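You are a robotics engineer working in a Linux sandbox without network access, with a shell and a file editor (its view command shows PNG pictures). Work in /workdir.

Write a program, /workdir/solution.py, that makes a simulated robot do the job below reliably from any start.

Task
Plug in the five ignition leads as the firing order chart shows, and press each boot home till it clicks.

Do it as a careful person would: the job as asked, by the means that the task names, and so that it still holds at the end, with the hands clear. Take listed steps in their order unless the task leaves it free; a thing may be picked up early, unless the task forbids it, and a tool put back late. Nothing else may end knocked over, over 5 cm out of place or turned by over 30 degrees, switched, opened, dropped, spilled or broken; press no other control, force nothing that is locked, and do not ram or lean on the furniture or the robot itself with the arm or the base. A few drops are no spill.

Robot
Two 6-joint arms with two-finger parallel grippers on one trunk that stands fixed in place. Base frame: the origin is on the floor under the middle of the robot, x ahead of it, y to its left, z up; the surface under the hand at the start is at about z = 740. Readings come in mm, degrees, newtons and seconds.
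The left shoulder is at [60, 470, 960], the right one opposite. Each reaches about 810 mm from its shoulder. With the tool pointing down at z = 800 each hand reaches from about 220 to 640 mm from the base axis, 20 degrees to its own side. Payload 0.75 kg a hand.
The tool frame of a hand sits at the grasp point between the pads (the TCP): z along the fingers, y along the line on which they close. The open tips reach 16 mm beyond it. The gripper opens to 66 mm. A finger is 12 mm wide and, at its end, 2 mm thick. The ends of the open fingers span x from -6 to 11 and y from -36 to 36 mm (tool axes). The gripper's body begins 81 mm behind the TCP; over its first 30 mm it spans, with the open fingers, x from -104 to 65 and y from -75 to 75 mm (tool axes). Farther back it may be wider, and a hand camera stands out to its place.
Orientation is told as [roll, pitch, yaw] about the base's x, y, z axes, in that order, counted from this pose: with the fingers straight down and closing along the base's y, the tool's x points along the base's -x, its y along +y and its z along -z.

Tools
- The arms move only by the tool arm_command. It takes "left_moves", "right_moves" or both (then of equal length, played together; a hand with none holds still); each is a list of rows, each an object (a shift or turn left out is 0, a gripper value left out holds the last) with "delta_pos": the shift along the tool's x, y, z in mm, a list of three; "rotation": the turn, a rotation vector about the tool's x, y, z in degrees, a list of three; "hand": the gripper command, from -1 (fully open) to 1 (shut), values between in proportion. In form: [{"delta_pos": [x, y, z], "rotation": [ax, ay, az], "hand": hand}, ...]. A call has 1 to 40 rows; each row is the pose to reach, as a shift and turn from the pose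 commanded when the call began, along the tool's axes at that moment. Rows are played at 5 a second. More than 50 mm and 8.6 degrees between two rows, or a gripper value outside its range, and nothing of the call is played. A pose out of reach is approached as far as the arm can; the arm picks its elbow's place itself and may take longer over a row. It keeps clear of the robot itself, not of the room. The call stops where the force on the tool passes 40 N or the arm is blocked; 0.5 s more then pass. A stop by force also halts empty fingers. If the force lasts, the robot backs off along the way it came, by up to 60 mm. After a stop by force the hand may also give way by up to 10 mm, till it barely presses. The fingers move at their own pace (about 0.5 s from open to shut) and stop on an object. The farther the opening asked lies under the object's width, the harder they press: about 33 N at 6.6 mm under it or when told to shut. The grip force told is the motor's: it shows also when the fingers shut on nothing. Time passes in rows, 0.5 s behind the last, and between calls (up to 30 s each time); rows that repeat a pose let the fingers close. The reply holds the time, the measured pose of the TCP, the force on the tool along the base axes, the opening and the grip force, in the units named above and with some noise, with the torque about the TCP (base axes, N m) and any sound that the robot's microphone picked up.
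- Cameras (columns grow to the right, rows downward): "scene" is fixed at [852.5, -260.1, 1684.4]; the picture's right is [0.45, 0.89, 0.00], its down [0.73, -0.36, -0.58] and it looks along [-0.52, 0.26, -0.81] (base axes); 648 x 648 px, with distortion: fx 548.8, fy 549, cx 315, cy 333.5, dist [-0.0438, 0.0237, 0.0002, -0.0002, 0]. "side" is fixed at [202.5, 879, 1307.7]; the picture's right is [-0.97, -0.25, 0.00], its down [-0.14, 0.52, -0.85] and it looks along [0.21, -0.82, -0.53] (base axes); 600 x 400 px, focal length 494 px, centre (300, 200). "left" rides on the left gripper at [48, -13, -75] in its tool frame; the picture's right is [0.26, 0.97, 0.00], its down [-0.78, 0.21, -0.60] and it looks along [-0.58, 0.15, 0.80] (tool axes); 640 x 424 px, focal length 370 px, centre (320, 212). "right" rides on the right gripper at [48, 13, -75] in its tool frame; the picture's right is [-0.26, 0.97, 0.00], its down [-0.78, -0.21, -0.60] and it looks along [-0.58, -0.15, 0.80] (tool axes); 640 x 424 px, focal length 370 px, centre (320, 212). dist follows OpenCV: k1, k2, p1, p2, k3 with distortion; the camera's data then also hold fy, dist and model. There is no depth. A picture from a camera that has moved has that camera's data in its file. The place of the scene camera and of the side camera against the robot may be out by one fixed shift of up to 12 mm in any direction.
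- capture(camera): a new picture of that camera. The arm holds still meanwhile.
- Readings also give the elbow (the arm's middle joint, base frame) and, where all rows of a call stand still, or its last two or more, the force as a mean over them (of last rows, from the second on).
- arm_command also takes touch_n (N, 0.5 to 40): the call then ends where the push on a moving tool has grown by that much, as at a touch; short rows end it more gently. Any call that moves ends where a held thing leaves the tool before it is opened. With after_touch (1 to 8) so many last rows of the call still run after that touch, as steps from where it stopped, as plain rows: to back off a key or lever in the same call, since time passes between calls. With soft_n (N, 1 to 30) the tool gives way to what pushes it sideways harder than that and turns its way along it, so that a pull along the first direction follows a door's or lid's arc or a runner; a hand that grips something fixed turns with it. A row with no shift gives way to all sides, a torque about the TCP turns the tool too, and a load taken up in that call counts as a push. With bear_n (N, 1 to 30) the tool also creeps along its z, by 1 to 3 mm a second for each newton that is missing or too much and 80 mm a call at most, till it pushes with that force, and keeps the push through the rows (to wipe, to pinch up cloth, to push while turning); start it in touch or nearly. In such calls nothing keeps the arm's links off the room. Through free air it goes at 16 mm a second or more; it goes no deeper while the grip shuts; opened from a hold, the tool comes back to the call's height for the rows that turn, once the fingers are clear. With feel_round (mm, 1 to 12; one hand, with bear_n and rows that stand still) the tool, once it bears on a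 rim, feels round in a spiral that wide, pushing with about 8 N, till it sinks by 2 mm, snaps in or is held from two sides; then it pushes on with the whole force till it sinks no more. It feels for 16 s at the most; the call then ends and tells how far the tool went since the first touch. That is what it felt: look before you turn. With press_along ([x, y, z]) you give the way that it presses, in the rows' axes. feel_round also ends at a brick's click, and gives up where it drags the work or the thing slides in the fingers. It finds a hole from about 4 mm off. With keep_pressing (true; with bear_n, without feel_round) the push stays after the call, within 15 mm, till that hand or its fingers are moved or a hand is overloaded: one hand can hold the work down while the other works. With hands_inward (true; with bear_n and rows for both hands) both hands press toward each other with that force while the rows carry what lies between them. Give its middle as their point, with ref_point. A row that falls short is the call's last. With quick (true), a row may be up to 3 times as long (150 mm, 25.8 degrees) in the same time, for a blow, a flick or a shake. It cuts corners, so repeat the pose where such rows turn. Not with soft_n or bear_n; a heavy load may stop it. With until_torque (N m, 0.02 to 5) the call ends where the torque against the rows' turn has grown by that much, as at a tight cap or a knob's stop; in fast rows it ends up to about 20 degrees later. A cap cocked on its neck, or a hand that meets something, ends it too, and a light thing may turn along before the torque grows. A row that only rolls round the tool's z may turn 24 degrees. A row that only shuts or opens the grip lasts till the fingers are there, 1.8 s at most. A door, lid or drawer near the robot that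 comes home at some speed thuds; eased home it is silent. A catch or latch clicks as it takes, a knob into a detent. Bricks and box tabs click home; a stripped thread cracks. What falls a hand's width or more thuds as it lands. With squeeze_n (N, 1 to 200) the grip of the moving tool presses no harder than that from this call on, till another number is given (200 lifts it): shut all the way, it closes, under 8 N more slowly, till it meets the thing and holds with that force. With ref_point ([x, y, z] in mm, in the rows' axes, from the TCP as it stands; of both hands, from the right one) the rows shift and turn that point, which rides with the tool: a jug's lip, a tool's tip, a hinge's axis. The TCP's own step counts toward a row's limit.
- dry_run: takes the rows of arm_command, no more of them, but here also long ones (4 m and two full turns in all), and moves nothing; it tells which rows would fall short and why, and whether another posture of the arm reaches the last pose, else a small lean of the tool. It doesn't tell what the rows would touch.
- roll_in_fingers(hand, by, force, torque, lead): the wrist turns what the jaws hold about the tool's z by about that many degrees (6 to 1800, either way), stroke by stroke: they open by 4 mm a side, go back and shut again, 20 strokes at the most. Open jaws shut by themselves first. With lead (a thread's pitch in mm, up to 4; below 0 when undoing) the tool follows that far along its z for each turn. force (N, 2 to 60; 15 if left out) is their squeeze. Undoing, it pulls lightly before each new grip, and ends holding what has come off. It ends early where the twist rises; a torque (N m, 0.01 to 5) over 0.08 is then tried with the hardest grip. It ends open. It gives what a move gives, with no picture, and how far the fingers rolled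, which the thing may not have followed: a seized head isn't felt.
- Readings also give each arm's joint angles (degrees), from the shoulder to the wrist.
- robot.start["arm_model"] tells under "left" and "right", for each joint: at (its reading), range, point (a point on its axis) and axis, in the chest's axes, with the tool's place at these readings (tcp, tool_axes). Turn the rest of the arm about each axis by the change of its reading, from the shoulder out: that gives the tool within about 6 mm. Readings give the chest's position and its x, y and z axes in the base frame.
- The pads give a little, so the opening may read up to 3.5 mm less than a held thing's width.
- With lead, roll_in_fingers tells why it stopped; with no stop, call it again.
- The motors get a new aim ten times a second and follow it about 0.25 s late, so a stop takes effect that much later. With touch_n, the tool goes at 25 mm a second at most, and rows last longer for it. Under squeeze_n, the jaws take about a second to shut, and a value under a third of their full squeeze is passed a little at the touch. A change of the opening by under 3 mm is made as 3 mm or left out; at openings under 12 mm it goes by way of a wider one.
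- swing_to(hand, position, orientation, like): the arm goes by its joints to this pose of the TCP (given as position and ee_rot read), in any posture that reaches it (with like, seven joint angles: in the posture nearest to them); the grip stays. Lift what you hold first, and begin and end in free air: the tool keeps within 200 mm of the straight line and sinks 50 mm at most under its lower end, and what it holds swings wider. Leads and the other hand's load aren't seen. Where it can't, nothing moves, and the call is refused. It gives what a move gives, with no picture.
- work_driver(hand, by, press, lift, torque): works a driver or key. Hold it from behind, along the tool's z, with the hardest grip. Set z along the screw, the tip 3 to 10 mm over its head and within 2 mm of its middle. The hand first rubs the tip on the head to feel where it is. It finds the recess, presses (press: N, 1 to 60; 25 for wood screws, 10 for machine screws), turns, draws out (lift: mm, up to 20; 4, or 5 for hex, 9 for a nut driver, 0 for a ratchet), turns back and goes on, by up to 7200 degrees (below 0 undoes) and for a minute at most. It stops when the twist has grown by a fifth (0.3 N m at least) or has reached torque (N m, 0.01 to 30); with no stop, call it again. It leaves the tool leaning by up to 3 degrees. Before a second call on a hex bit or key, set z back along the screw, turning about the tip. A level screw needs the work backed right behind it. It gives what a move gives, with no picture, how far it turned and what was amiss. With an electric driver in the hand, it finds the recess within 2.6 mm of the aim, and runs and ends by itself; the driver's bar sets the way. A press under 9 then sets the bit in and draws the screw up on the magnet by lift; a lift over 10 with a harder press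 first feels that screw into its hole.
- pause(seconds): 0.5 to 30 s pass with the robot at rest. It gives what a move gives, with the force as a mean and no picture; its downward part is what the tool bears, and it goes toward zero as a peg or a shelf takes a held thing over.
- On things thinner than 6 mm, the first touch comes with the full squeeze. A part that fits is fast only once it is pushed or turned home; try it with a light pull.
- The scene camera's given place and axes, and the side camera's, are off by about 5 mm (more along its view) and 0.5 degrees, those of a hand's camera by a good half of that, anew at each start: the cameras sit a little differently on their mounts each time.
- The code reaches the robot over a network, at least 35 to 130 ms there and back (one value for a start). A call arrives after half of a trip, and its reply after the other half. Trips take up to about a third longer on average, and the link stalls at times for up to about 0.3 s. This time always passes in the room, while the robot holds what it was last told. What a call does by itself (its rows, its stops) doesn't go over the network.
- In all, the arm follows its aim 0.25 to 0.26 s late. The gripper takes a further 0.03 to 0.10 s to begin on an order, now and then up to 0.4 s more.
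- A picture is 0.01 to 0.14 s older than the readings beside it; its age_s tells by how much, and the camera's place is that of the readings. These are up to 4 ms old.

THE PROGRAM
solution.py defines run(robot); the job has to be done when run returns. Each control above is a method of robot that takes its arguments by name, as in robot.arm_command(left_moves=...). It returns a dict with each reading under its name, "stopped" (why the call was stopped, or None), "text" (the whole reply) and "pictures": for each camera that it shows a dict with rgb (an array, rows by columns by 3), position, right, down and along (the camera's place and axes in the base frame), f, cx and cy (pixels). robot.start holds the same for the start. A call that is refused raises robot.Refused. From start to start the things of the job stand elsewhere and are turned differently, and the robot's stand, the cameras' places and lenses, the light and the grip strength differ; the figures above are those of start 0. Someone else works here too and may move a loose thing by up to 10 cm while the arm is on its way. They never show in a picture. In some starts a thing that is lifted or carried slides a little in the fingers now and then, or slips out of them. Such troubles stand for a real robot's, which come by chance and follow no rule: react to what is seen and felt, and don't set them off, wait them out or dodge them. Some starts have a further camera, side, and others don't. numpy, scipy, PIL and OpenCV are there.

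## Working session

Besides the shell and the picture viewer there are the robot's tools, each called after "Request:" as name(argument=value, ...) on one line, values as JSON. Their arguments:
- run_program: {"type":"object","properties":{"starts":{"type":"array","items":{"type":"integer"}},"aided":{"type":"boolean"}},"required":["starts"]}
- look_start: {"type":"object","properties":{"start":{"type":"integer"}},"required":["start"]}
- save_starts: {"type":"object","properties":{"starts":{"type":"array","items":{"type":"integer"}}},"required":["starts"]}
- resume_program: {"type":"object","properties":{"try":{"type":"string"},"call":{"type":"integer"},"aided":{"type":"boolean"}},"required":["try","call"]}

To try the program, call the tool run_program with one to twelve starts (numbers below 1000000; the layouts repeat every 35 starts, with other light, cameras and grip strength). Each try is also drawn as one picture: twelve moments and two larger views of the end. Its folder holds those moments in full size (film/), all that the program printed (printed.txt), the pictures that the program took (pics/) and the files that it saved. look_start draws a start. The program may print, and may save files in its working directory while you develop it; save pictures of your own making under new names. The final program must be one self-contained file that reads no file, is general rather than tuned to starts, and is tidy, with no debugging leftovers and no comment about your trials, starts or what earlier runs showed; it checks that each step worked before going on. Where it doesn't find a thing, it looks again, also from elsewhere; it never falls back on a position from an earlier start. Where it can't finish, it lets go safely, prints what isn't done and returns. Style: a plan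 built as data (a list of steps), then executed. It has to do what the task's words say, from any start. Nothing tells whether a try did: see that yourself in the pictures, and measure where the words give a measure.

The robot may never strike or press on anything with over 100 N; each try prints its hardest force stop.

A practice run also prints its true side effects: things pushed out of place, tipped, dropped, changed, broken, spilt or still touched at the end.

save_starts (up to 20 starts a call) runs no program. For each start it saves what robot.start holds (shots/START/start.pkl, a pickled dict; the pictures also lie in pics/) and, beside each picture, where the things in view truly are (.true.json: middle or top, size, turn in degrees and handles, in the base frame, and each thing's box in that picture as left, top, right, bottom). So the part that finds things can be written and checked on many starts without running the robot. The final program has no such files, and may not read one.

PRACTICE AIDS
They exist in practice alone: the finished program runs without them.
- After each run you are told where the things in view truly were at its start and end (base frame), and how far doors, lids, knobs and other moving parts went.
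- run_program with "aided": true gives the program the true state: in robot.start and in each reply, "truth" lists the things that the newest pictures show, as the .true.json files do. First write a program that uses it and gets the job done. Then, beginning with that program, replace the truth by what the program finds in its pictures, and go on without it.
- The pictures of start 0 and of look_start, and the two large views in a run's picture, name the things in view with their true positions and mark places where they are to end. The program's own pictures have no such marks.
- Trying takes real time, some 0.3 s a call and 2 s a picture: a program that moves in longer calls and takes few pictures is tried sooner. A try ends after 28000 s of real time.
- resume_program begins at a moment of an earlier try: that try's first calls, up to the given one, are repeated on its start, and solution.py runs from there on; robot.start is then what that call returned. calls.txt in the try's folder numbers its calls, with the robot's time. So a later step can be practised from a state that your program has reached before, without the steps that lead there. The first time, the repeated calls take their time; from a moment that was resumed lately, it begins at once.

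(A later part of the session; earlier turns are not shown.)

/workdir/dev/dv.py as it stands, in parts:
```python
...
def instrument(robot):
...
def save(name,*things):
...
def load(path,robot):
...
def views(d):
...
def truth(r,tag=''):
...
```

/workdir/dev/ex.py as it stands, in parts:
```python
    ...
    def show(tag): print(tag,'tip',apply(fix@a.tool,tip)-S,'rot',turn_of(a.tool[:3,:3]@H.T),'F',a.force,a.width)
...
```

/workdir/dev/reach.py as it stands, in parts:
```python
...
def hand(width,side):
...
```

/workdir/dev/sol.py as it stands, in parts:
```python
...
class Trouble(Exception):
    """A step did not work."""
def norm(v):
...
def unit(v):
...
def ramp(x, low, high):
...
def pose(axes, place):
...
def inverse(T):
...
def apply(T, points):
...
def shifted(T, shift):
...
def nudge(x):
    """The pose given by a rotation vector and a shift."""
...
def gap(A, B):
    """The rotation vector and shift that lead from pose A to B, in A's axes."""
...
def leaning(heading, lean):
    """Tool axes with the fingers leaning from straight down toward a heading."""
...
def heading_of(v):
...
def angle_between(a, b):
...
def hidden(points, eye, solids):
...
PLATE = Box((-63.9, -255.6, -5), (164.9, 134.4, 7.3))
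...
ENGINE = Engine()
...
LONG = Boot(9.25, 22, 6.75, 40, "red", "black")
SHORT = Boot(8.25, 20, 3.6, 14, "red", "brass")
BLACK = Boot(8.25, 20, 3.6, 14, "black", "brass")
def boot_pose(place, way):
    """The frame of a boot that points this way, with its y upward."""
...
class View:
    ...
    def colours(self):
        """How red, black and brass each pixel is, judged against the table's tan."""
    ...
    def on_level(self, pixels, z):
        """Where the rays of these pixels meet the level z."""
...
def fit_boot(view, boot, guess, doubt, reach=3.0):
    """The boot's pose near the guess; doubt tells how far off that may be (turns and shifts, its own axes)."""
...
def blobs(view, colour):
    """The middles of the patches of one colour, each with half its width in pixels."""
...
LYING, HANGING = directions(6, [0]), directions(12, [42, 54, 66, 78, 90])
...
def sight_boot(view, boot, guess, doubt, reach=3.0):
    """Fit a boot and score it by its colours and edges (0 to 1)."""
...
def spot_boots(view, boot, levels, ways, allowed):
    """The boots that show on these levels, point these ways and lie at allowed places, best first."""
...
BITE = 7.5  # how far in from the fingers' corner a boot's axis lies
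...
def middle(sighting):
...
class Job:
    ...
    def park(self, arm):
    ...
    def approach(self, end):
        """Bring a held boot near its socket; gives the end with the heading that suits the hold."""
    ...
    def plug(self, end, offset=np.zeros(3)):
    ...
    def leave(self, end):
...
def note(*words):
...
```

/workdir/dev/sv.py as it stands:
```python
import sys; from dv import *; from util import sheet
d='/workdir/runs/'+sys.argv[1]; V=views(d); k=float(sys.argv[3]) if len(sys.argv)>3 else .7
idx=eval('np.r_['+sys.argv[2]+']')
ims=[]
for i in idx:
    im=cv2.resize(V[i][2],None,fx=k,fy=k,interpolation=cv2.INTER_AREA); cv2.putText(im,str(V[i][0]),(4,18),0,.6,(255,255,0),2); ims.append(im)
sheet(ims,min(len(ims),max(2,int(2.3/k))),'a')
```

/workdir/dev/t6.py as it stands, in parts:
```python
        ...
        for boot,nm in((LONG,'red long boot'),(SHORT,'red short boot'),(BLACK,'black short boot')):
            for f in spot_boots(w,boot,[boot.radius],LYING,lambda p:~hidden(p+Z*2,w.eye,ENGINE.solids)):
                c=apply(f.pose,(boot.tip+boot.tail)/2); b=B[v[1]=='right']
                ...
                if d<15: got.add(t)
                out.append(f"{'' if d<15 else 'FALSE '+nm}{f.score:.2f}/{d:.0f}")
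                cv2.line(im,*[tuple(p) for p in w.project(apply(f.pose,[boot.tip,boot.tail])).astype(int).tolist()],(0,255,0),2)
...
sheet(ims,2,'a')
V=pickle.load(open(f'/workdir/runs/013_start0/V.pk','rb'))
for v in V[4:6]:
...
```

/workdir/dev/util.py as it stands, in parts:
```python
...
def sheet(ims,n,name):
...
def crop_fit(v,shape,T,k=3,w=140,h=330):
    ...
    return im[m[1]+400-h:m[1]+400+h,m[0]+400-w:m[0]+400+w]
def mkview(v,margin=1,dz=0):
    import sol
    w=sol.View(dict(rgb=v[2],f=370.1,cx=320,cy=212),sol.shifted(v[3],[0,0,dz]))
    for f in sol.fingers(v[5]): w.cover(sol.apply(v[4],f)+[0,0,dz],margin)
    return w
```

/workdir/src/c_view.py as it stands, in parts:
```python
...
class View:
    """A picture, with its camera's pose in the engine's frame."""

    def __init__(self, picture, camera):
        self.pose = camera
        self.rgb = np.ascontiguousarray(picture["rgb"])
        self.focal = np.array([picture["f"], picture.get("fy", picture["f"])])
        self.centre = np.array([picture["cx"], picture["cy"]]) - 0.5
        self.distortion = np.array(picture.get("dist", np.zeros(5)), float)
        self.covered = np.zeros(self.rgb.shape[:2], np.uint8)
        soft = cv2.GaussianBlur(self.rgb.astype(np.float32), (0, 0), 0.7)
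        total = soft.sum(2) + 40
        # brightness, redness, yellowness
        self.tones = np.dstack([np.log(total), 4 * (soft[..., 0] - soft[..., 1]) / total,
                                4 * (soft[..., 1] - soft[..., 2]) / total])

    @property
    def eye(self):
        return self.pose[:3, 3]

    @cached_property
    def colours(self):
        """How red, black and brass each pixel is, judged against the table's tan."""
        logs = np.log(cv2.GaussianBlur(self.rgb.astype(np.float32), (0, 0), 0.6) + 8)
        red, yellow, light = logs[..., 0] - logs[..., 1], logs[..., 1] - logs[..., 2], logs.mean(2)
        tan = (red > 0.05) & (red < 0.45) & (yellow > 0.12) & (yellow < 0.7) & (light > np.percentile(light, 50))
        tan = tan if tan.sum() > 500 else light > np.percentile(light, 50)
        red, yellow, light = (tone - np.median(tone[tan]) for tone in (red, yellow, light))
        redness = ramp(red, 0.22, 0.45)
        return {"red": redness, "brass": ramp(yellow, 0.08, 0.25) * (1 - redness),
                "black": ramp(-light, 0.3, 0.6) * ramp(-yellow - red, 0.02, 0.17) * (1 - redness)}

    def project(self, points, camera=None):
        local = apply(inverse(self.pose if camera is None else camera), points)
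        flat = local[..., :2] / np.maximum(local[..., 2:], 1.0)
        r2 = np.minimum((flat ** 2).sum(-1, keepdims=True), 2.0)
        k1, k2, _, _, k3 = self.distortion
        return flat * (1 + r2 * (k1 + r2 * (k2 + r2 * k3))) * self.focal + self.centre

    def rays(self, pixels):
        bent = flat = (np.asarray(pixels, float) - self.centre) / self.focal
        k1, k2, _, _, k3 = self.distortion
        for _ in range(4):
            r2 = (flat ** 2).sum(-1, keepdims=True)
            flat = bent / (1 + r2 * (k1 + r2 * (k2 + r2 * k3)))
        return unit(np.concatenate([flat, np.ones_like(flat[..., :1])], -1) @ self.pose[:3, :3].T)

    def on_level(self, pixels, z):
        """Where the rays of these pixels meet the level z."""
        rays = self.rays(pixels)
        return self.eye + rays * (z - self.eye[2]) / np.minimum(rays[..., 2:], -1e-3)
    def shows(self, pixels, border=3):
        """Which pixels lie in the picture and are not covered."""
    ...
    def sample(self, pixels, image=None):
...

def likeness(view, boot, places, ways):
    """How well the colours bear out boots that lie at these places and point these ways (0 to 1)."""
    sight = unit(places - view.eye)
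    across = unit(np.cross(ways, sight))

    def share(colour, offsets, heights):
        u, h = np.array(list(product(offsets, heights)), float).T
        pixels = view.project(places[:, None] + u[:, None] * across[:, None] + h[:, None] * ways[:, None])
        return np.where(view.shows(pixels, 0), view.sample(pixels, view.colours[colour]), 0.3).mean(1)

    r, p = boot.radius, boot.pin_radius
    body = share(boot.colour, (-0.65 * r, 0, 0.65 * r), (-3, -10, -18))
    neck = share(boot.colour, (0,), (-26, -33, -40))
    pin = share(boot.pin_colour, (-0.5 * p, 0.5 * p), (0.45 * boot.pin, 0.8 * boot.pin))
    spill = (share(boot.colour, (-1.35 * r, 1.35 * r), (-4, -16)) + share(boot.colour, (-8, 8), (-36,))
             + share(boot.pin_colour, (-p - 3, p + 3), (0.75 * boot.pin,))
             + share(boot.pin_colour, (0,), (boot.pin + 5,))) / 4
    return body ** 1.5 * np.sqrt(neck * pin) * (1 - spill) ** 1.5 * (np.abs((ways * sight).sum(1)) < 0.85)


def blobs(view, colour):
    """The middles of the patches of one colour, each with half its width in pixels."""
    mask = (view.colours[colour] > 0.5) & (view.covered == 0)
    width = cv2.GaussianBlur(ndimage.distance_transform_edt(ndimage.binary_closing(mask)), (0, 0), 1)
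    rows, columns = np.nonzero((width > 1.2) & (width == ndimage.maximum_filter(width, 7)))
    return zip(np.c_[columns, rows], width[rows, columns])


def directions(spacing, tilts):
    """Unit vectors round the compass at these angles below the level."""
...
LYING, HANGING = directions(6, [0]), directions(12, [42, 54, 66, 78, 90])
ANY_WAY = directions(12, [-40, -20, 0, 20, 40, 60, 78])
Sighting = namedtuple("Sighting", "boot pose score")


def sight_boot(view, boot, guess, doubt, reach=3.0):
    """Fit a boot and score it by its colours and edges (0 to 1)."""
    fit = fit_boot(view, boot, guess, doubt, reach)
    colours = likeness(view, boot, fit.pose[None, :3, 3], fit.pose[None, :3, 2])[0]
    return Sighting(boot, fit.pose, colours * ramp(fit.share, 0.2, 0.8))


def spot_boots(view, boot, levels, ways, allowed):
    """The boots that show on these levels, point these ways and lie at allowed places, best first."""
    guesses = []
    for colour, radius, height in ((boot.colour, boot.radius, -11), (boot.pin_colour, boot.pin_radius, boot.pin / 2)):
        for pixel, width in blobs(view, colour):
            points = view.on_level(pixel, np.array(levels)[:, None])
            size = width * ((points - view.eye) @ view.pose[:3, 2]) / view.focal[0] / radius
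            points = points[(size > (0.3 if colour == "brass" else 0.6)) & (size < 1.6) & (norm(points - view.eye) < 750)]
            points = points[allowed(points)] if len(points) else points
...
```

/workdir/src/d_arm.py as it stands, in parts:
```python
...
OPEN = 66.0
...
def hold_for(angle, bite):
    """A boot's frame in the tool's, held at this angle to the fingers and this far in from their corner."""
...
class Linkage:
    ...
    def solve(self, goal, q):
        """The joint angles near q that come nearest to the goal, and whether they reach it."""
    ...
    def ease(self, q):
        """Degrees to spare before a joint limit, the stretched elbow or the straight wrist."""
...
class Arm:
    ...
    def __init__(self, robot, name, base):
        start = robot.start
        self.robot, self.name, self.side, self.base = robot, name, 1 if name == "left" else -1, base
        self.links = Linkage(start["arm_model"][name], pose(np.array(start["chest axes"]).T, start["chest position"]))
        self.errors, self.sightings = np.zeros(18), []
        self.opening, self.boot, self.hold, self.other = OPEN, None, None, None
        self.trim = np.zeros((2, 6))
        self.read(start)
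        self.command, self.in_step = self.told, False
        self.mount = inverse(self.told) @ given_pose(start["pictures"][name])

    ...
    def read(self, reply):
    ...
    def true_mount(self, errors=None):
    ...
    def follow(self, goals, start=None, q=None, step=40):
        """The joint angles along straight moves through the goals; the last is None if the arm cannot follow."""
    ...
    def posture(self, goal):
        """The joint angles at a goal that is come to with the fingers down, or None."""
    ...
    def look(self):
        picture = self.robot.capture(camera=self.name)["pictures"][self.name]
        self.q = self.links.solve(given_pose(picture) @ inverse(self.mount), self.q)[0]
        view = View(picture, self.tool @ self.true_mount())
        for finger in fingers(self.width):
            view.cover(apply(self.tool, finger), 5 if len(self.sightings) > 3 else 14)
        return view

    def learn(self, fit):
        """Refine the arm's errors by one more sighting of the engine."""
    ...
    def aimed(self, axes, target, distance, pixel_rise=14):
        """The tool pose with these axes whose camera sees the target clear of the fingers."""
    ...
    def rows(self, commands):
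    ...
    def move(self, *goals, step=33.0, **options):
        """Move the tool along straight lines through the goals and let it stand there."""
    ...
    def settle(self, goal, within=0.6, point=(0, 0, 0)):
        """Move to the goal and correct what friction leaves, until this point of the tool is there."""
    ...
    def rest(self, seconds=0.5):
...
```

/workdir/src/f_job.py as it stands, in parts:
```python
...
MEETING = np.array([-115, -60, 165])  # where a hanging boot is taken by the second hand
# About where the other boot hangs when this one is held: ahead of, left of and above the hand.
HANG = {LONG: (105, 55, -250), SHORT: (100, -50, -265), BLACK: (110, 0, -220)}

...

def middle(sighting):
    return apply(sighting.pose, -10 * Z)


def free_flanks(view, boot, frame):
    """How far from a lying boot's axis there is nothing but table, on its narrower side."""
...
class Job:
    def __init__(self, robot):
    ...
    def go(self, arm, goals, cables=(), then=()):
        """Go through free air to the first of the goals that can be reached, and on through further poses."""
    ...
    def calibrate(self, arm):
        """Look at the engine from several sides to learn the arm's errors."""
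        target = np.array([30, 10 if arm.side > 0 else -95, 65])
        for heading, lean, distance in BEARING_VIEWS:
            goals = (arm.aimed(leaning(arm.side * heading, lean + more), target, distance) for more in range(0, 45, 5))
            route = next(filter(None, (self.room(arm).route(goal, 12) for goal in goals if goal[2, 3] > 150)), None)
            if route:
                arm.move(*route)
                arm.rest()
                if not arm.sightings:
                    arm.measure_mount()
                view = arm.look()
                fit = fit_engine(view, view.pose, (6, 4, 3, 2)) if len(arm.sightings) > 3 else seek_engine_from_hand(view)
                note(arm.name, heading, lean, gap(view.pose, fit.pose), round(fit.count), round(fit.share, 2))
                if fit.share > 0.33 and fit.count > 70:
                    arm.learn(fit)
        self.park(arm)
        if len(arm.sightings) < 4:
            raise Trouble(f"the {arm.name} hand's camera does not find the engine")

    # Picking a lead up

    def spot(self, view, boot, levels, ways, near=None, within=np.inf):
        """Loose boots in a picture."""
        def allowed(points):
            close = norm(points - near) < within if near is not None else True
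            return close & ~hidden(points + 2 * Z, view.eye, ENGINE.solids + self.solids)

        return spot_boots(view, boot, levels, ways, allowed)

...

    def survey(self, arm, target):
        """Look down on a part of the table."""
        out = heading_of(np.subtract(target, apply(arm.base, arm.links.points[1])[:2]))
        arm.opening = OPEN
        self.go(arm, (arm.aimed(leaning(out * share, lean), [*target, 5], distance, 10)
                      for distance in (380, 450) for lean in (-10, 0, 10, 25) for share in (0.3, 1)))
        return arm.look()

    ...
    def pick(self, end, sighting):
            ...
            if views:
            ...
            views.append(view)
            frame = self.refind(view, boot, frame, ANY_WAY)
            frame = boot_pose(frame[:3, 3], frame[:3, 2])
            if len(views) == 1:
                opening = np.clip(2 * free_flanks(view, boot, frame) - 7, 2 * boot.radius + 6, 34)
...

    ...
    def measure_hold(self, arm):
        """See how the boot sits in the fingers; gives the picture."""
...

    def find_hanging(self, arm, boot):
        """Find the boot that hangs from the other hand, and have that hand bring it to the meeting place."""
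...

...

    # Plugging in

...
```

View /workdir/v/a.png

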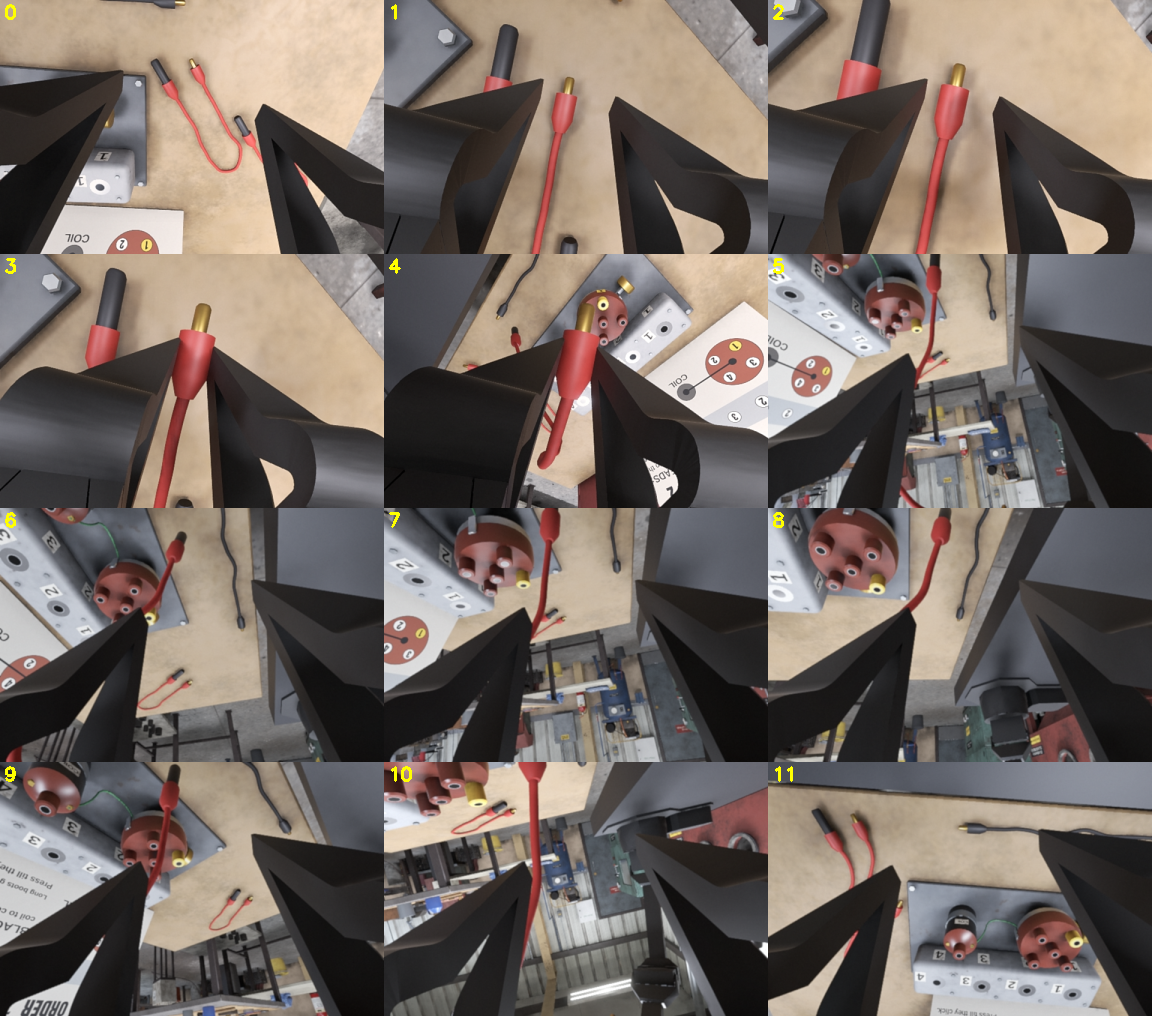

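```bash
cd /workdir/dev; cat > t8.py <<'EOF'
from dv import *; from util import *
V=views('/workdir/runs/021_start0')
w=mkview(V[11],5)
print([(p,round(x,1)) for p,x in blobs(w,'brass')][:30])
f=spot_boots(w,BLACK,[8.25],LYING,lambda p:np.ones(len(p),bool)); print([(s.score,middle(s)) for s in f])
P=w.on_level([338,110],8.25); print(P)
g=boot_pose(P+[0,-10,0],-Y); s=sight_boot(w,BLACK,g,[4,15,1,3,3,3]); print(s.score, s.pose, fit_boot(w,BLACK,g,[4,15,1,3,3,3])[2:])
im=np.hstack([w.rgb,(np.dstack([w.colours[k] for k in('red','brass','black')])*255).astype(np.uint8)])
sheet([im],1,'a')
for k in (0,1,2,3,4,5,6,7,8,9,10,11):
    w=mkview(V[k],5)
    logs = np.log(cv2.GaussianBlur(w.rgb.astype(np.float32), (0, 0), 0.6) + 8)
    red, yellow, light = logs[..., 0] - logs[..., 1], logs[..., 1] - logs[..., 2], logs.mean(2)
    tan = (red > 0.05) & (red < 0.45) & (yellow > 0.12) & (yellow < 0.7) & (light > np.percentile(light, 50))
    print(k,tan.sum(),[round(float(np.median(t[tan])),2) for t in (red,yellow,light)])
EOF
python3 t8.py
```

```text
[(array([145,  95]), np.float64(3.7)), (array([328, 108]), np.float64(2.1)), (array([504, 291]), np.float64(7.9)), (array([524, 295]), np.float64(3.9)), (array([298, 303]), np.float64(1.6)), (array([340, 306]), np.float64(1.5))]
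[]
[-168.02 -146.34    8.25]
0.052241891313456516 [[   1.      0.      0.05 -167.71]
 [   0.05   -0.03   -1.   -156.11]
 [   0.      1.     -0.03    7.9 ]
 [   0.      0.      0.      1.  ]] (np.float64(58.680904498627285), np.float64(0.41324580632836116))
0 95286 [0.12, 0.14, 5.32]
1 104699 [0.12, 0.16, 5.15]
2 121592 [0.12, 0.16, 5.25]
3 100713 [0.12, 0.16, 5.21]
4 47696 [0.12, 0.16, 5.16]
5 18608 [0.09, 0.14, 5.15]
6 31701 [0.09, 0.13, 5.07]
7 20906 [0.09, 0.14, 5.11]
8 28961 [0.09, 0.13, 5.17]
9 37705 [0.09, 0.13, 5.12]
10 9941 [0.1, 0.16, 5.1]
11 41598 [0.09, 0.14, 5.12]
```

View /workdir/v/a.png

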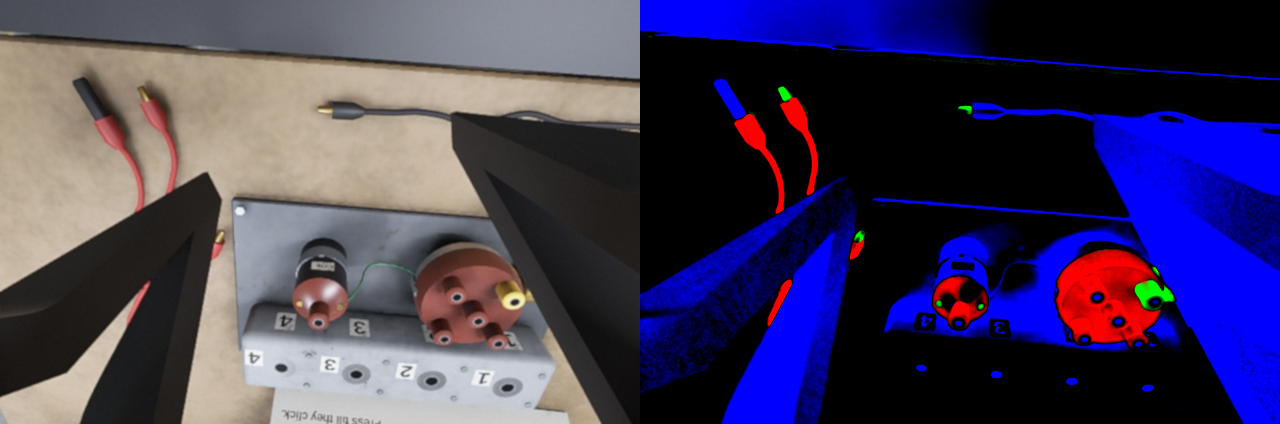

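```bash
cd /workdir/dev; cat > t8.py <<'EOF'
from dv import *; from util import *
V=views('/workdir/runs/021_start0')
w=mkview(V[11],5)
P=w.on_level([345,110],8.25); print(P)
ims=[]
for d in (-6,-10,-14):
    g=boot_pose(P+[0,d,0],-Y); s=sight_boot(w,BLACK,g,[4,15,1,3,3,3]); print(s.score, s.pose[:3,3], fit_boot(w,BLACK,g,[4,15,1,3,3,3])[2:])
    ims.append(crop_fit(w,BLACK,s.pose,7,300,110))
sheet(ims,2,'a')
print(w.rgb[98:124,345])
EOF
python3 t8.py
```

```text
[-168.51 -139.7     8.25]
0.032196980901450054 [-167.92 -146.76    6.37] (np.float64(42.87774248734979), np.float64(0.27310664004681395))
0.3126134585588911 [-167.1  -152.08    3.8 ] (np.float64(112.78004246934438), np.float64(0.7048752654334024))
0.312273772224424 [-167.09 -152.11    3.86] (np.float64(112.83006635420975), np.float64(0.7051879147138109))
[[141 124 108]
 [135 119 104]
 [122 109  96]
 [ 98  87  77]
 [ 63  56  51]
 [ 43  39  39]
 [ 45  43  46]
 [ 50  50  55]
 [ 56  56  62]
 [ 64  65  71]
 [ 78  79  87]
 [ 96  97 106]
 [110 111 122]
 [117 119 130]
 [111 114 123]
 [ 97  99 109]
 [ 86  88  97]
 [ 78  80  88]
 [ 72  74  81]
 [ 67  66  71]
 [ 70  66  66]
 [113 106  98]
 [165 153 139]
 [185 172 153]
 [184 170 150]
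 [180 166 146]]
```

View /workdir/v/a.png

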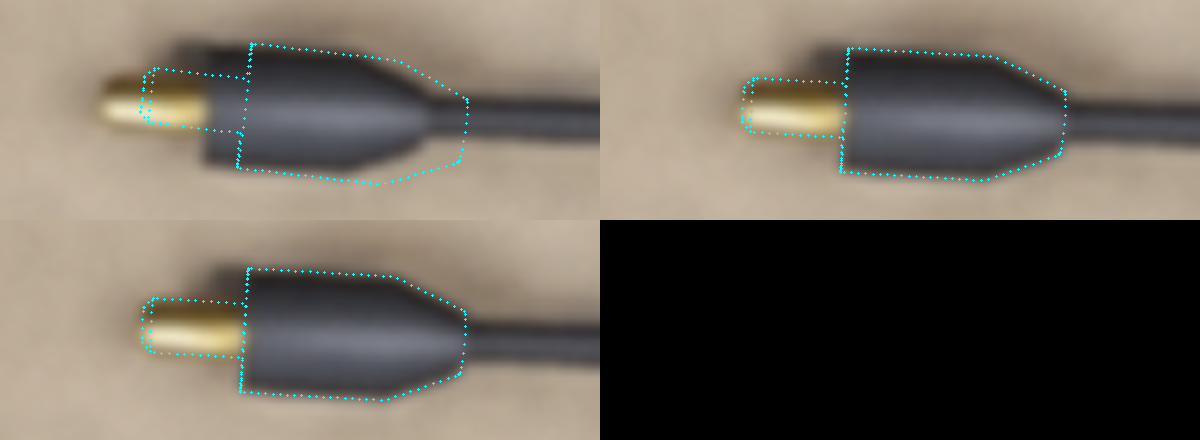

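```bash
cd /workdir; python3 - <<'EOF'
import re
p='src/c_view.py'; s=open(p).read()
s=s.replace('''    def __init__(self, picture, camera):
        self.pose = camera
''','''    def __init__(self, picture, camera, tan=None):
        self.pose, self.tan = camera, tan
''')
a=s.index('    @cached_property\n    def colours'); b=s.index('    def project(')
s=s[:a]+'''    @cached_property
    def hues(self):
        """Red over green, green over blue and brightness, as logarithms."""
        logs = np.log(cv2.GaussianBlur(self.rgb.astype(np.float32), (0, 0), 0.6) + 8)
        return np.dstack([logs[..., 0] - logs[..., 1], logs[..., 1] - logs[..., 2], logs.mean(2)])

    def table_hues(self):
        """The hues at places where the bare table should show."""
        points = np.mgrid[-140:141:10, -400:301:10, 0:1].reshape(3, -1).T.astype(float)
        points = points[(PLATE.distance(points) > 12) & ~hidden(points, self.eye, ENGINE.solids)]
        pixels = self.project(points)
        return self.sample(pixels, self.hues)[self.shows(pixels)]

    @cached_property
    def colours(self):
        """How red, black and brass each pixel is, judged against the table's tan."""
        red, yellow, light = np.moveaxis(self.hues - self.tan, -1, 0)
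        redness = ramp(red, 0.22, 0.45)
        black = np.maximum(ramp(-light, 0.1, 0.35) * ramp(-yellow - red, 0.05, 0.17), ramp(-light, 0.9, 1.3))
        brass = ramp(yellow, 0.08, 0.25)
        return {"red": redness, "brass": brass * (1 - redness), "black": black * (1 - redness) * (1 - brass)}

'''+s[b:]
a=s.index('def likeness('); b=s.index('def blobs(')
s=s[:a]+'''def likeness(view, boot, places, ways):
    """How well the colours bear out boots that lie at these places and point these ways (0 to 1)."""
    sight = unit(places - view.eye)
    across = unit(np.cross(ways, sight))

    def share(colour, offsets, heights, glints=0):
        u, h = np.array(list(product(offsets, heights)), float).T
        pixels = view.project(places[:, None] + u[:, None] * across[:, None] + h[:, None] * ways[:, None])
        values = np.where(view.shows(pixels, 0), view.sample(pixels, view.colours[colour]), 0.3)
        return np.sort(values.reshape(-1, len(offsets), len(heights)), axis=1)[:, glints:].mean((1, 2))

    r, p = boot.radius, boot.pin_radius
    body = (share(boot.colour, r * np.array([-0.7, 0.7]), (-3, -10, -18))
            + share(boot.colour, r * np.array([-0.35, 0, 0.35]), (-3, -10, -18), 1)) / 2
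    neck = share(boot.colour, (-1.5, 1.5), (-26, -33, -40), 1)
    pin = share(boot.pin_colour, p * np.array([-0.6, 0, 0.6]), (0.45 * boot.pin, 0.8 * boot.pin), 1)
    spill = (share(boot.colour, (-1.35 * r, 1.35 * r), (-4, -16)) + share(boot.colour, (-8, 8), (-36,))
             + share(boot.pin_colour, (-p - 3, p + 3), (0.75 * boot.pin,))
             + share(boot.pin_colour, (0,), (boot.pin + 5,))) / 4
    return body ** 1.5 * np.sqrt(neck * pin) * (1 - spill) ** 1.5 * (np.abs((ways * sight).sum(1)) < 0.9)


'''+s[b:]
s=s.replace('''Sighting = namedtuple("Sighting", "boot pose score")
''','''

class Sighting(namedtuple("Sighting", "boot pose score eye")):
    @property
    def middle(self):
        return apply(self.pose, -10 * Z)


def crossed(sightings):
    """The frame of a boot from several sightings, each of them unsure of its distance and its slant."""
    sums = np.zeros((2, 3, 4))
    for sighting in sightings:
        ray, way = sighting.middle - sighting.eye, sighting.pose[:3, 2]
        normal = unit(np.cross(ray, way))
        sums[0] += (np.eye(3) - 0.99 * np.outer(ray, ray) / (ray @ ray)) @ np.c_[np.eye(3), sighting.middle] / (ray @ ray)
        sums[1] += (np.outer(normal, normal) + 0.1 * np.eye(3)) @ np.c_[np.eye(3), way] / (ray @ ray)
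    middle, way = (np.linalg.solve(rows[:, :3], rows[:, 3]) for rows in sums)
    return boot_pose(middle + 10 * unit(way), way)
''')
s=s.replace("return Sighting(boot, fit.pose, colours * ramp(fit.share, 0.2, 0.8))","return Sighting(boot, fit.pose, colours * ramp(fit.share, 0.2, 0.8), view.eye)")
a=s.index('def spot_boots(')
s=s[:a]+'''def spot_boots(view, boot, ways, allowed):
    """The boots that point one of these ways and lie at allowed places, best first."""
    guesses = []
    for colour, radius, height in ((boot.colour, boot.radius, -11), (boot.pin_colour, boot.pin_radius, boot.pin / 2)):
        for pixel, width in blobs(view, colour):
            ray = view.rays(pixel)
            points = view.on_level(pixel[None], boot.radius) if ways is LYING else view.eye + DEPTHS[:, None] * ray
            size = width * ((points - view.eye) @ view.pose[:3, 2]) / view.focal[0] / radius
            points = points[(size > (0.3 if colour == "brass" else 0.6)) & (size < 1.6) & (norm(points - view.eye) < 750)]
            points = points[allowed(points)] if len(points) else points
            if len(points):
                shifts = (-8, -4, 0, 4, 8) if height > 10 else (-4, 0, 4)
                k, w, h = (index.ravel() for index in np.meshgrid(range(len(points)), range(len(ways)), shifts))
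                places = points[k] - ways[w] * (height + h)[:, None]
                scores = likeness(view, boot, places, ways[w])
                # One picture tells little about the slant along the line of sight, so keep a guess for each.
                slants = np.round(3 * ways[w] @ ray)
                for best in ((scores * (slants == slant)).argmax() for slant in set(slants)):
                    if scores[best] > max(0.25, 0.7 * scores.max()):
                        guesses.append(Sighting(boot, boot_pose(places[best], ways[w[best]]), scores[best], view.eye))

    def alike(a, b):
        return norm(unit(a.middle - view.eye) - unit(b.middle - view.eye)) * norm(a.middle - view.eye) < 12

    tried, found = [], []
    doubt = [4, 15, 1, 3, 3, 3] if ways is LYING else [15, 15, 1, 20, 20, 20]
    for guess in sorted(guesses, key=lambda g: -g.score):
        same = [other for other in tried if alike(guess, other)]
        if len(same) < 6 and all(angle_between(guess.pose[:3, 2], other.pose[:3, 2]) > 10 for other in same):
            tried.append(guess)
    for sighting in sorted((sight_boot(view, boot, guess.pose, doubt) for guess in tried), key=lambda s: -s.score):
        if sighting.score > 0.22 and not any(alike(sighting, other) for other in found):
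            found.append(sighting)
    return found


'''
s=s.replace('''ANY_WAY = directions(12, [-40, -20, 0, 20, 40, 60, 78])
''','''ANY_WAY = directions(12, [-40, -20, 0, 20, 40, 60, 78])
DEPTHS = np.geomspace(80, 700, 45)
''')
open(p,'w').write(s)

p='src/d_arm.py'; s=open(p).read()
s=s.replace("self.errors, self.sightings = np.zeros(18), []","self.errors, self.sightings, self.tan = np.zeros(18), [], None")
s=s.replace("view = View(picture, self.tool @ self.true_mount())","view = View(picture, self.tool @ self.true_mount(), self.tan)")
open(p,'w').write(s)

p='src/f_job.py'; s=open(p).read()
s=s.replace('''def middle(sighting):
    return apply(sighting.pose, -10 * Z)


''','')
s=s.replace('''        target = np.array([30, 10 if arm.side > 0 else -95, 65])
''','''        target, hues = np.array([30, 10 if arm.side > 0 else -95, 65]), []
''')
s=s.replace('''                    arm.learn(fit)
''','''                    arm.learn(fit)
                    view.pose = fit.pose
                    hues.append(view.table_hues())
''')
s=s.replace('''camera does not find the engine")
''','''camera does not find the engine")
        arm.tan = np.median(np.concatenate(hues), axis=0)
''')
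a=s.index('    def spot('); b=s.index('    def survey(')
s=s[:a]+'''    def spot(self, view, boot, ways, near=None, within=np.inf):
        """Loose boots in a picture."""
        def allowed(points):
            close = norm(points - near) < within if near is not None else True
            return close & (points[:, 2] > -15) & ~hidden(points + 2 * Z, view.eye, ENGINE.solids + self.solids)

        return spot_boots(view, boot, ways, allowed)

    def refind(self, view, boot, frame, ways, within=35):
        """A new sighting of a boot that was seen about here before, or None."""
        place, found = apply(frame, -10 * Z), [sight_boot(view, boot, frame, [6, 10, 1, 8, 8, 8], 5)]
        if found[0].score < 0.7:
            found += self.spot(view, boot, ways, place, within)
        best = max(found, key=lambda s: s.score - norm(s.middle - place) / within / 3)
        note("refind", gap(frame, best.pose), [round(float(s.score), 2) for s in found])
        return best if best.score > 0.3 else None

'''+s[b:]
s=s.replace('''            frame = self.refind(view, boot, frame, ANY_WAY)
            frame = boot_pose(frame[:3, 3], frame[:3, 2])
''','''            sighting = self.refind(view, boot, frame, ANY_WAY)
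            if sighting is None:
                raise Trouble("the boot is no longer where it was")
            frame = boot_pose(sighting.pose[:3, 3], sighting.pose[:3, 2])
''')
a=s.index('    def find_hanging('); b=s.index('    # Plugging in')
s=s[:a]+'''    def hanging_views(self, arm, boot, place, views):
        """Look at a hanging boot from one side after another and give what is seen of it."""
        ahead = np.cross(arm.other.tool[:3, 1], Z)
        for heading, lean, distance, within in views:
            goals = [arm.aimed(leaning(-arm.side * heading, lean + more), place, distance, 10) for more in (0, 10, 20)]
            route = next(filter(None, (self.room(arm, [np.linspace(place, place + 100 * ahead + 200 * Z, 8)]).route(goal, 40)
                                       for goal in goals)), None)
            if route:
                arm.move(*route)
                found = self.spot(arm.look(), boot, HANGING, place, within)
                note("hang", [(round(f.score, 2), f.middle, f.pose[:3, 2]) for f in found])
                yield from [sighting for sighting in found if sighting.middle[2] > 35][:1]

    def find_hanging(self, arm, boot):
        """Sightings of the boot that hangs from the other hand, once that has brought it to the meeting place."""
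        holder = arm.other
        first = next(self.hanging_views(arm, boot, MEETING, WIDE_VIEWS), None)
        if first is None:
            raise Trouble("the hanging boot is not to be seen")
        place, before = first.middle, holder.tool[:3, 3]
        if norm(MEETING - place) > 30:
            self.go(holder, (shifted(holder.tool, (MEETING - place) * [1, 1, share]) for share in (1, 0.7, 0.4, 0)))
            holder.rest(1.5)
        sightings = []
        for sighting in self.hanging_views(arm, boot, place + holder.tool[:3, 3] - before, NEAR_VIEWS):
            for earlier in sightings:
                middle = apply(crossed([earlier, sighting]), -10 * Z)
                miss = [norm(np.cross(middle - s.eye, unit(s.middle - s.eye))) for s in (earlier, sighting)]
                note("cross", middle, miss, crossed([earlier, sighting])[:3, 2])
                if max(miss) < 2.5:
                    return [earlier, sighting]
            sightings.append(sighting)
        raise Trouble("the hanging boot is not to be made out")

    def take(self, end):
        """Take the boot that hangs from the other hand."""
        arm, boot = end.arm, end.boot
        arm.opening = OPEN
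        sightings = self.find_hanging(arm, boot)
        frame, hold, arm.opening = crossed(sightings), hold_for(end.angle, BITE + 0.5), 50
        cable = apply(frame, np.linspace(boot.tip, -190 * Z, 14))
        room, options = self.room(arm), []
        for roll in range(0, 360, 10):
            rolled = frame @ nudge([0, 0, roll, 0, 0, 0])
            tool = rolled @ inverse(hold)
            before = shifted(tool, 70 * rolled[:3, 1])
            q = arm.posture(before)
            path = [q] if q is None else [q, *arm.follow([tool], before, q)]
            if path[-1] is not None:
                margins, crowding = room.margins(path[-1])
                spare = min(min(arm.links.ease(q) for q in path) / 25, margins[:2].min() / 30 + 0.5, 1)
                turning = np.abs(path[-1] - arm.q).max()
                options.append((spare - 0.3 * crowding - turning / 400, rolled, before))
        options.sort(key=lambda option: -option[0])
        note("options", [(round(o[0], 2), round(heading_of(-o[1][:3, 1]))) for o in options[:5]])
        before = self.go(arm, [option[2] for option in options[:6]], [cable])
        frame = next(option[1] for option in options if option[2] is before)
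        for back in (30, 0):
            view = arm.look()
            fit = fit_boot(view, boot, frame, [3, 3, 1, 3, 3, 3], 4)
            note("near", gap(frame, fit.pose), fit.share)
            if fit.share > 0.5:
                sightings.append(Sighting(boot, fit.pose, fit.share, view.eye))
            seen = crossed(sightings)
            across = unit(np.cross(frame[:3, 1], seen[:3, 2]))
            frame = pose(np.c_[across, np.cross(seen[:3, 2], across), seen[:3, 2]], seen[:3, 3])
            arm.settle(shifted(frame @ inverse(hold), back * frame[:3, 1]), 1.5)
        self.close(end, hold)
        self.measure_hold(arm)

'''+s[b:]
s=s.replace("HANG = {LONG: (105, 55, -250), SHORT: (100, -50, -265), BLACK: (110, 0, -220)}",'''HANG = {LONG: (105, 0, -250), SHORT: (160, 0, -320), BLACK: (110, 0, -220)}
# Views of a hanging boot: heading (toward the other hand), lean, distance, how far off the boot may be.
WIDE_VIEWS = ((90, 25, 340, 150), (110, 15, 340, 150), (70, 35, 340, 150), (90, 10, 430, 200))
NEAR_VIEWS = ((105, 12, 210, 60), (80, 40, 210, 60), (115, 40, 210, 60), (65, 15, 210, 60))''')
open(p,'w').write(s)
EOF
sh dev/build.sh; cd dev
python3 - <<'EOF'
s=open('util.py').read()
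s=s.replace("    return w\n","    h=w.table_hues(); w.tan=np.median(h,0) if tan is None and len(h) else tan\n    return w\n").replace("def mkview(v,margin=1,dz=0)","def mkview(v,margin=1,dz=0,tan=None)")
open('util.py','w').write(s)
s=open('t6.py').read()
s=s.replace("spot_boots(w,boot,[boot.radius],LYING,","spot_boots(w,boot,LYING,")
s=s[:s.index("V=pickle.load(open(f'/workdir/runs/013")]
s=s.replace("out.append(f\"{'' if d<15 else 'FALSE '+nm}{f.score:.2f}/{d:.0f}\")","out.append(f\"{nm[0]+nm.split()[1][0] if d<15 else 'FALSE '+nm}{f.score:.2f}\")")
open('t6.py','w').write(s)
EOF
python3 t6.py
python3 - <<'EOF'
from dv import *; from util import *
V=views('/workdir/runs/021_start0')
w=mkview(V[11],5); print(w.tan,[(s.score,s.middle) for s in spot_boots(w,BLACK,LYING,lambda p:np.ones(len(p),bool))])
tan=w.tan
for k in range(5,10):
    w=mkview(V[k],5,tan=tan); t=time.time(); print(k,[(round(s.score,2),s.middle,s.pose[:3,2]) for s in spot_boots(w,LONG,HANGING,lambda p:norm(p-MEETING)<150)],time.time()-t)
V=views('/workdir/runs/020_start0')
for k in range(2):
    w=mkview(V[k],5,tan=tan); t=time.time(); print(k,[(round(s.score,2),s.middle,s.pose[:3,2]) for s in spot_boots(w,SHORT,HANGING,lambda p:norm(p-MEETING)<150)],time.time()-t)
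EOF
```

```text
3 2.0 rl0.83 rl0.36 rs0.23 rl0.69 rs0.49 bs0.94 rs0.67 bs0.96 bs0.72 rl0.82 rl0.97 rl0.75 rs1.00 rs0.86 rl0.34 rs0.90 rs0.60 bs0.80 missed set()
10 2.1 rl0.89 rs0.97 rl1.00 rl0.26 rs0.93 rs0.26 bs1.00 rl1.00 rs0.49 bs0.97 rl1.00 rl0.86 rs0.68 rs0.43 rl0.94 rl0.78 rs0.82 rs0.33 bs0.77 rs0.80 bs0.67 missed set()
12 2.4 rs0.23 rl0.91 rl0.29 rs0.28 rs0.23 bs0.37 rl0.40 rs0.37 bs0.63 rl0.92 rl0.71 rs0.71 bs0.86 rl0.31 rs0.92 bs0.54 rl0.84 bs0.94 missed set()
16 2.3 rl0.99 rl0.71 rs0.88 rs0.29 rl0.88 rl0.56 rs0.97 rs0.86 bs0.24 rl0.38 rs0.24 bs0.99 bs0.90 rl0.97 rs0.89 rl0.83 rl0.54 rs0.74 rs0.37 bs0.83 rl1.00 rs0.89 missed set()
19 2.4 rl1.00 rs0.88 rs0.50 rl0.64 rs0.79 bs0.45 bs0.97 rl0.93 rl0.66 rs0.74 rs0.60 bs0.72 rl1.00 rs0.67 bs0.84 rl0.25 rs0.93 rs0.68 bs1.00 missed {('red long boot', (358.0, 320.0, 754.0))}
15 2.2 rl0.94 rs0.50 rl1.00 rs0.71 bs0.75 rl0.49 rs0.25 bs0.75 rl0.86 rs0.58 rl0.47 rs0.40 bs0.22 bs0.93 bs0.73 missed set()
[0.08 0.12 5.19] [(np.float64(0.723681809083182), array([-167.23, -142.09,    3.7 ]))]
5 [(np.float64(0.41), array([-96.07, -89.37, 102.83]), array([-0.16, -0.06, -0.99]))] 0.667081356048584
6 [(np.float64(0.64), array([-96.69, -57.33,  77.87]), array([-0.25, -0.03, -0.97]))] 0.4489145278930664
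7 [(np.float64(0.24), array([-99.07, -69.19, 100.78]), array([-0.14,  0.22, -0.96]))] 1.7750446796417236
8 [(np.float64(0.53), array([-101.  ,  -63.86,   89.87]), array([-0.16, -0.07, -0.98]))] 0.5620040893554688
9 [(np.float64(0.38), array([-96.38, -67.17,  97.65]), array([-0.19,  0.05, -0.98]))] 0.6895978450775146
0 [(np.float64(0.58), array([-94.47, -33.67, 166.05]), array([ 0.05,  0.27, -0.96]))] 0.3733961582183838
1 [(np.float64(0.59), array([-101.24,  -60.  ,  175.47]), array([ 0.02,  0.36, -0.93]))] 0.30362653732299805
```

```bash
cd /workdir; cat >> dev/dv.py <<'EOF'
_load=load
def load(path,robot):
    out=_load(path,robot)
    for a in out[0].arms:
        if getattr(a,'tan',None) is None: a.tan=np.array([.12,.15,5.2] if a.side>0 else [.09,.13,5.12])
    return out
EOF
cat > solution.py <<'EOF'
import sys; sys.path.insert(0,'/workdir/dev')
from dv import *
def run(robot):
    robot=instrument(robot); job,A,B=load('/workdir/runs/018_start0/presented.st',robot)
    try:
        L,R=job.arms
        job.take(B); save('taken',job,A,B)
        A=job.approach(A); B=job.approach(B); save('near',job,A,B); truth(robot)
        job.plug(A); job.leave(A); job.park(L); truth(robot); job.plug(B); job.leave(B); job.park(R); truth(robot)
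        save('done',job,A,B)
    except Exception: traceback.print_exc(file=sys.stdout)
EOF
```

```text
(no output)
```

Request:
resume_program(try="018_start0", call=58, aided=true)

```text
start 0: the program ran to its end; ended at 131 s after 16 calls; force stops 0; side effects: spark lead b is still touched; spark lead is still touched; picture: runs/022_start0/film.png
truly, at the start (base frame, mm): red ignition lead middle [517.0, 479.0, 744.0]; red short boot middle [402.0, 426.0, 748.0], turned 126.0 degrees; red long boot middle [423.0, 377.0, 749.0], turned 126.0 degrees; red ignition lead middle [437.0, 321.0, 744.0]; red short boot middle [319.0, 277.0, 748.0], turned 122.0 degrees; red long boot middle [337.0, 226.0, 749.0], turned 122.0 degrees; red ignition lead middle [495.0, -293.0, 744.0]; red short boot middle [395.0, -216.0, 748.0], turned 65.0 degrees; red long boot middle [362.0, -258.0, 749.0], turned 65.0 degrees; red ignition lead middle [371.0, -294.0, 746.0]; red short boot middle [243.0, -269.0, 748.0], turned 113.0 degrees; red long boot middle [253.0, -321.0, 749.0], turned 113.0 degrees; black ignition lead middle [228.0, 72.0, 744.0]; black short boot middle [225.0, 229.0, 748.0], turned 1.0 degrees; black short boot middle [231.0, -85.0, 748.0], turned -179.0 degrees
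truly, at the end (base frame, mm): red ignition lead middle [517.0, 479.0, 744.0]; red short boot middle [402.0, 426.0, 748.0], turned 126.0 degrees; red long boot middle [423.0, 377.0, 749.0], turned 126.0 degrees; red ignition lead middle [204.0, -17.0, 1025.0]; red short boot middle [279.0, -25.0, 829.0], turned 106.0 degrees; red long boot middle [200.0, 69.0, 1144.0], turned -58.0 degrees; red ignition lead middle [495.0, -293.0, 744.0]; red short boot middle [395.0, -216.0, 748.0], turned 65.0 degrees; red long boot middle [362.0, -258.0, 749.0], turned 65.0 degrees; red ignition lead middle [371.0, -294.0, 746.0]; red short boot middle [243.0, -269.0, 748.0], turned 113.0 degrees; red long boot middle [253.0, -321.0, 749.0], turned 113.0 degrees; black ignition lead middle [228.0, 72.0, 744.0]; black short boot middle [225.0, 229.0, 748.0], turned 1.0 degrees; black short boot middle [231.0, -85.0, 748.0], turned -179.0 degrees
```

```bash
cd /workdir; cat runs/022_start0/log.txt; cd dev; python3 sv.py 022_start0 '0:len(V)' .6
```

```text
  view 0 right call 2 t=106
hang []
  view 1 right call 4 t=109
hang []
  view 2 right call 6 t=112
hang [(np.float64(0.64), array([-79.49, -18.73, 152.64]), array([ 0.01,  0.25, -0.97]))]
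  view 3 right call 10 t=120
hang []
  view 4 right call 12 t=123
hang []
  view 5 right call 14 t=126
hang [(np.float64(0.6), array([-137.14, -100.99,  175.74]), array([ 0.04,  0.33, -0.94]))]
  view 6 right call 16 t=131
hang []
Traceback (most recent call last):
  File "solution.py", line 7, in run
    job.take(B); save('taken',job,A,B)
    ~~~~~~~~^^^
  File "/workdir/dev/sol.py", line 1316, in take
    sightings = self.find_hanging(arm, boot)
  File "/workdir/dev/sol.py", line 1310, in find_hanging
    raise Trouble("the hanging boot is not to be made out")
sol.Trouble: the hanging boot is not to be made out
```

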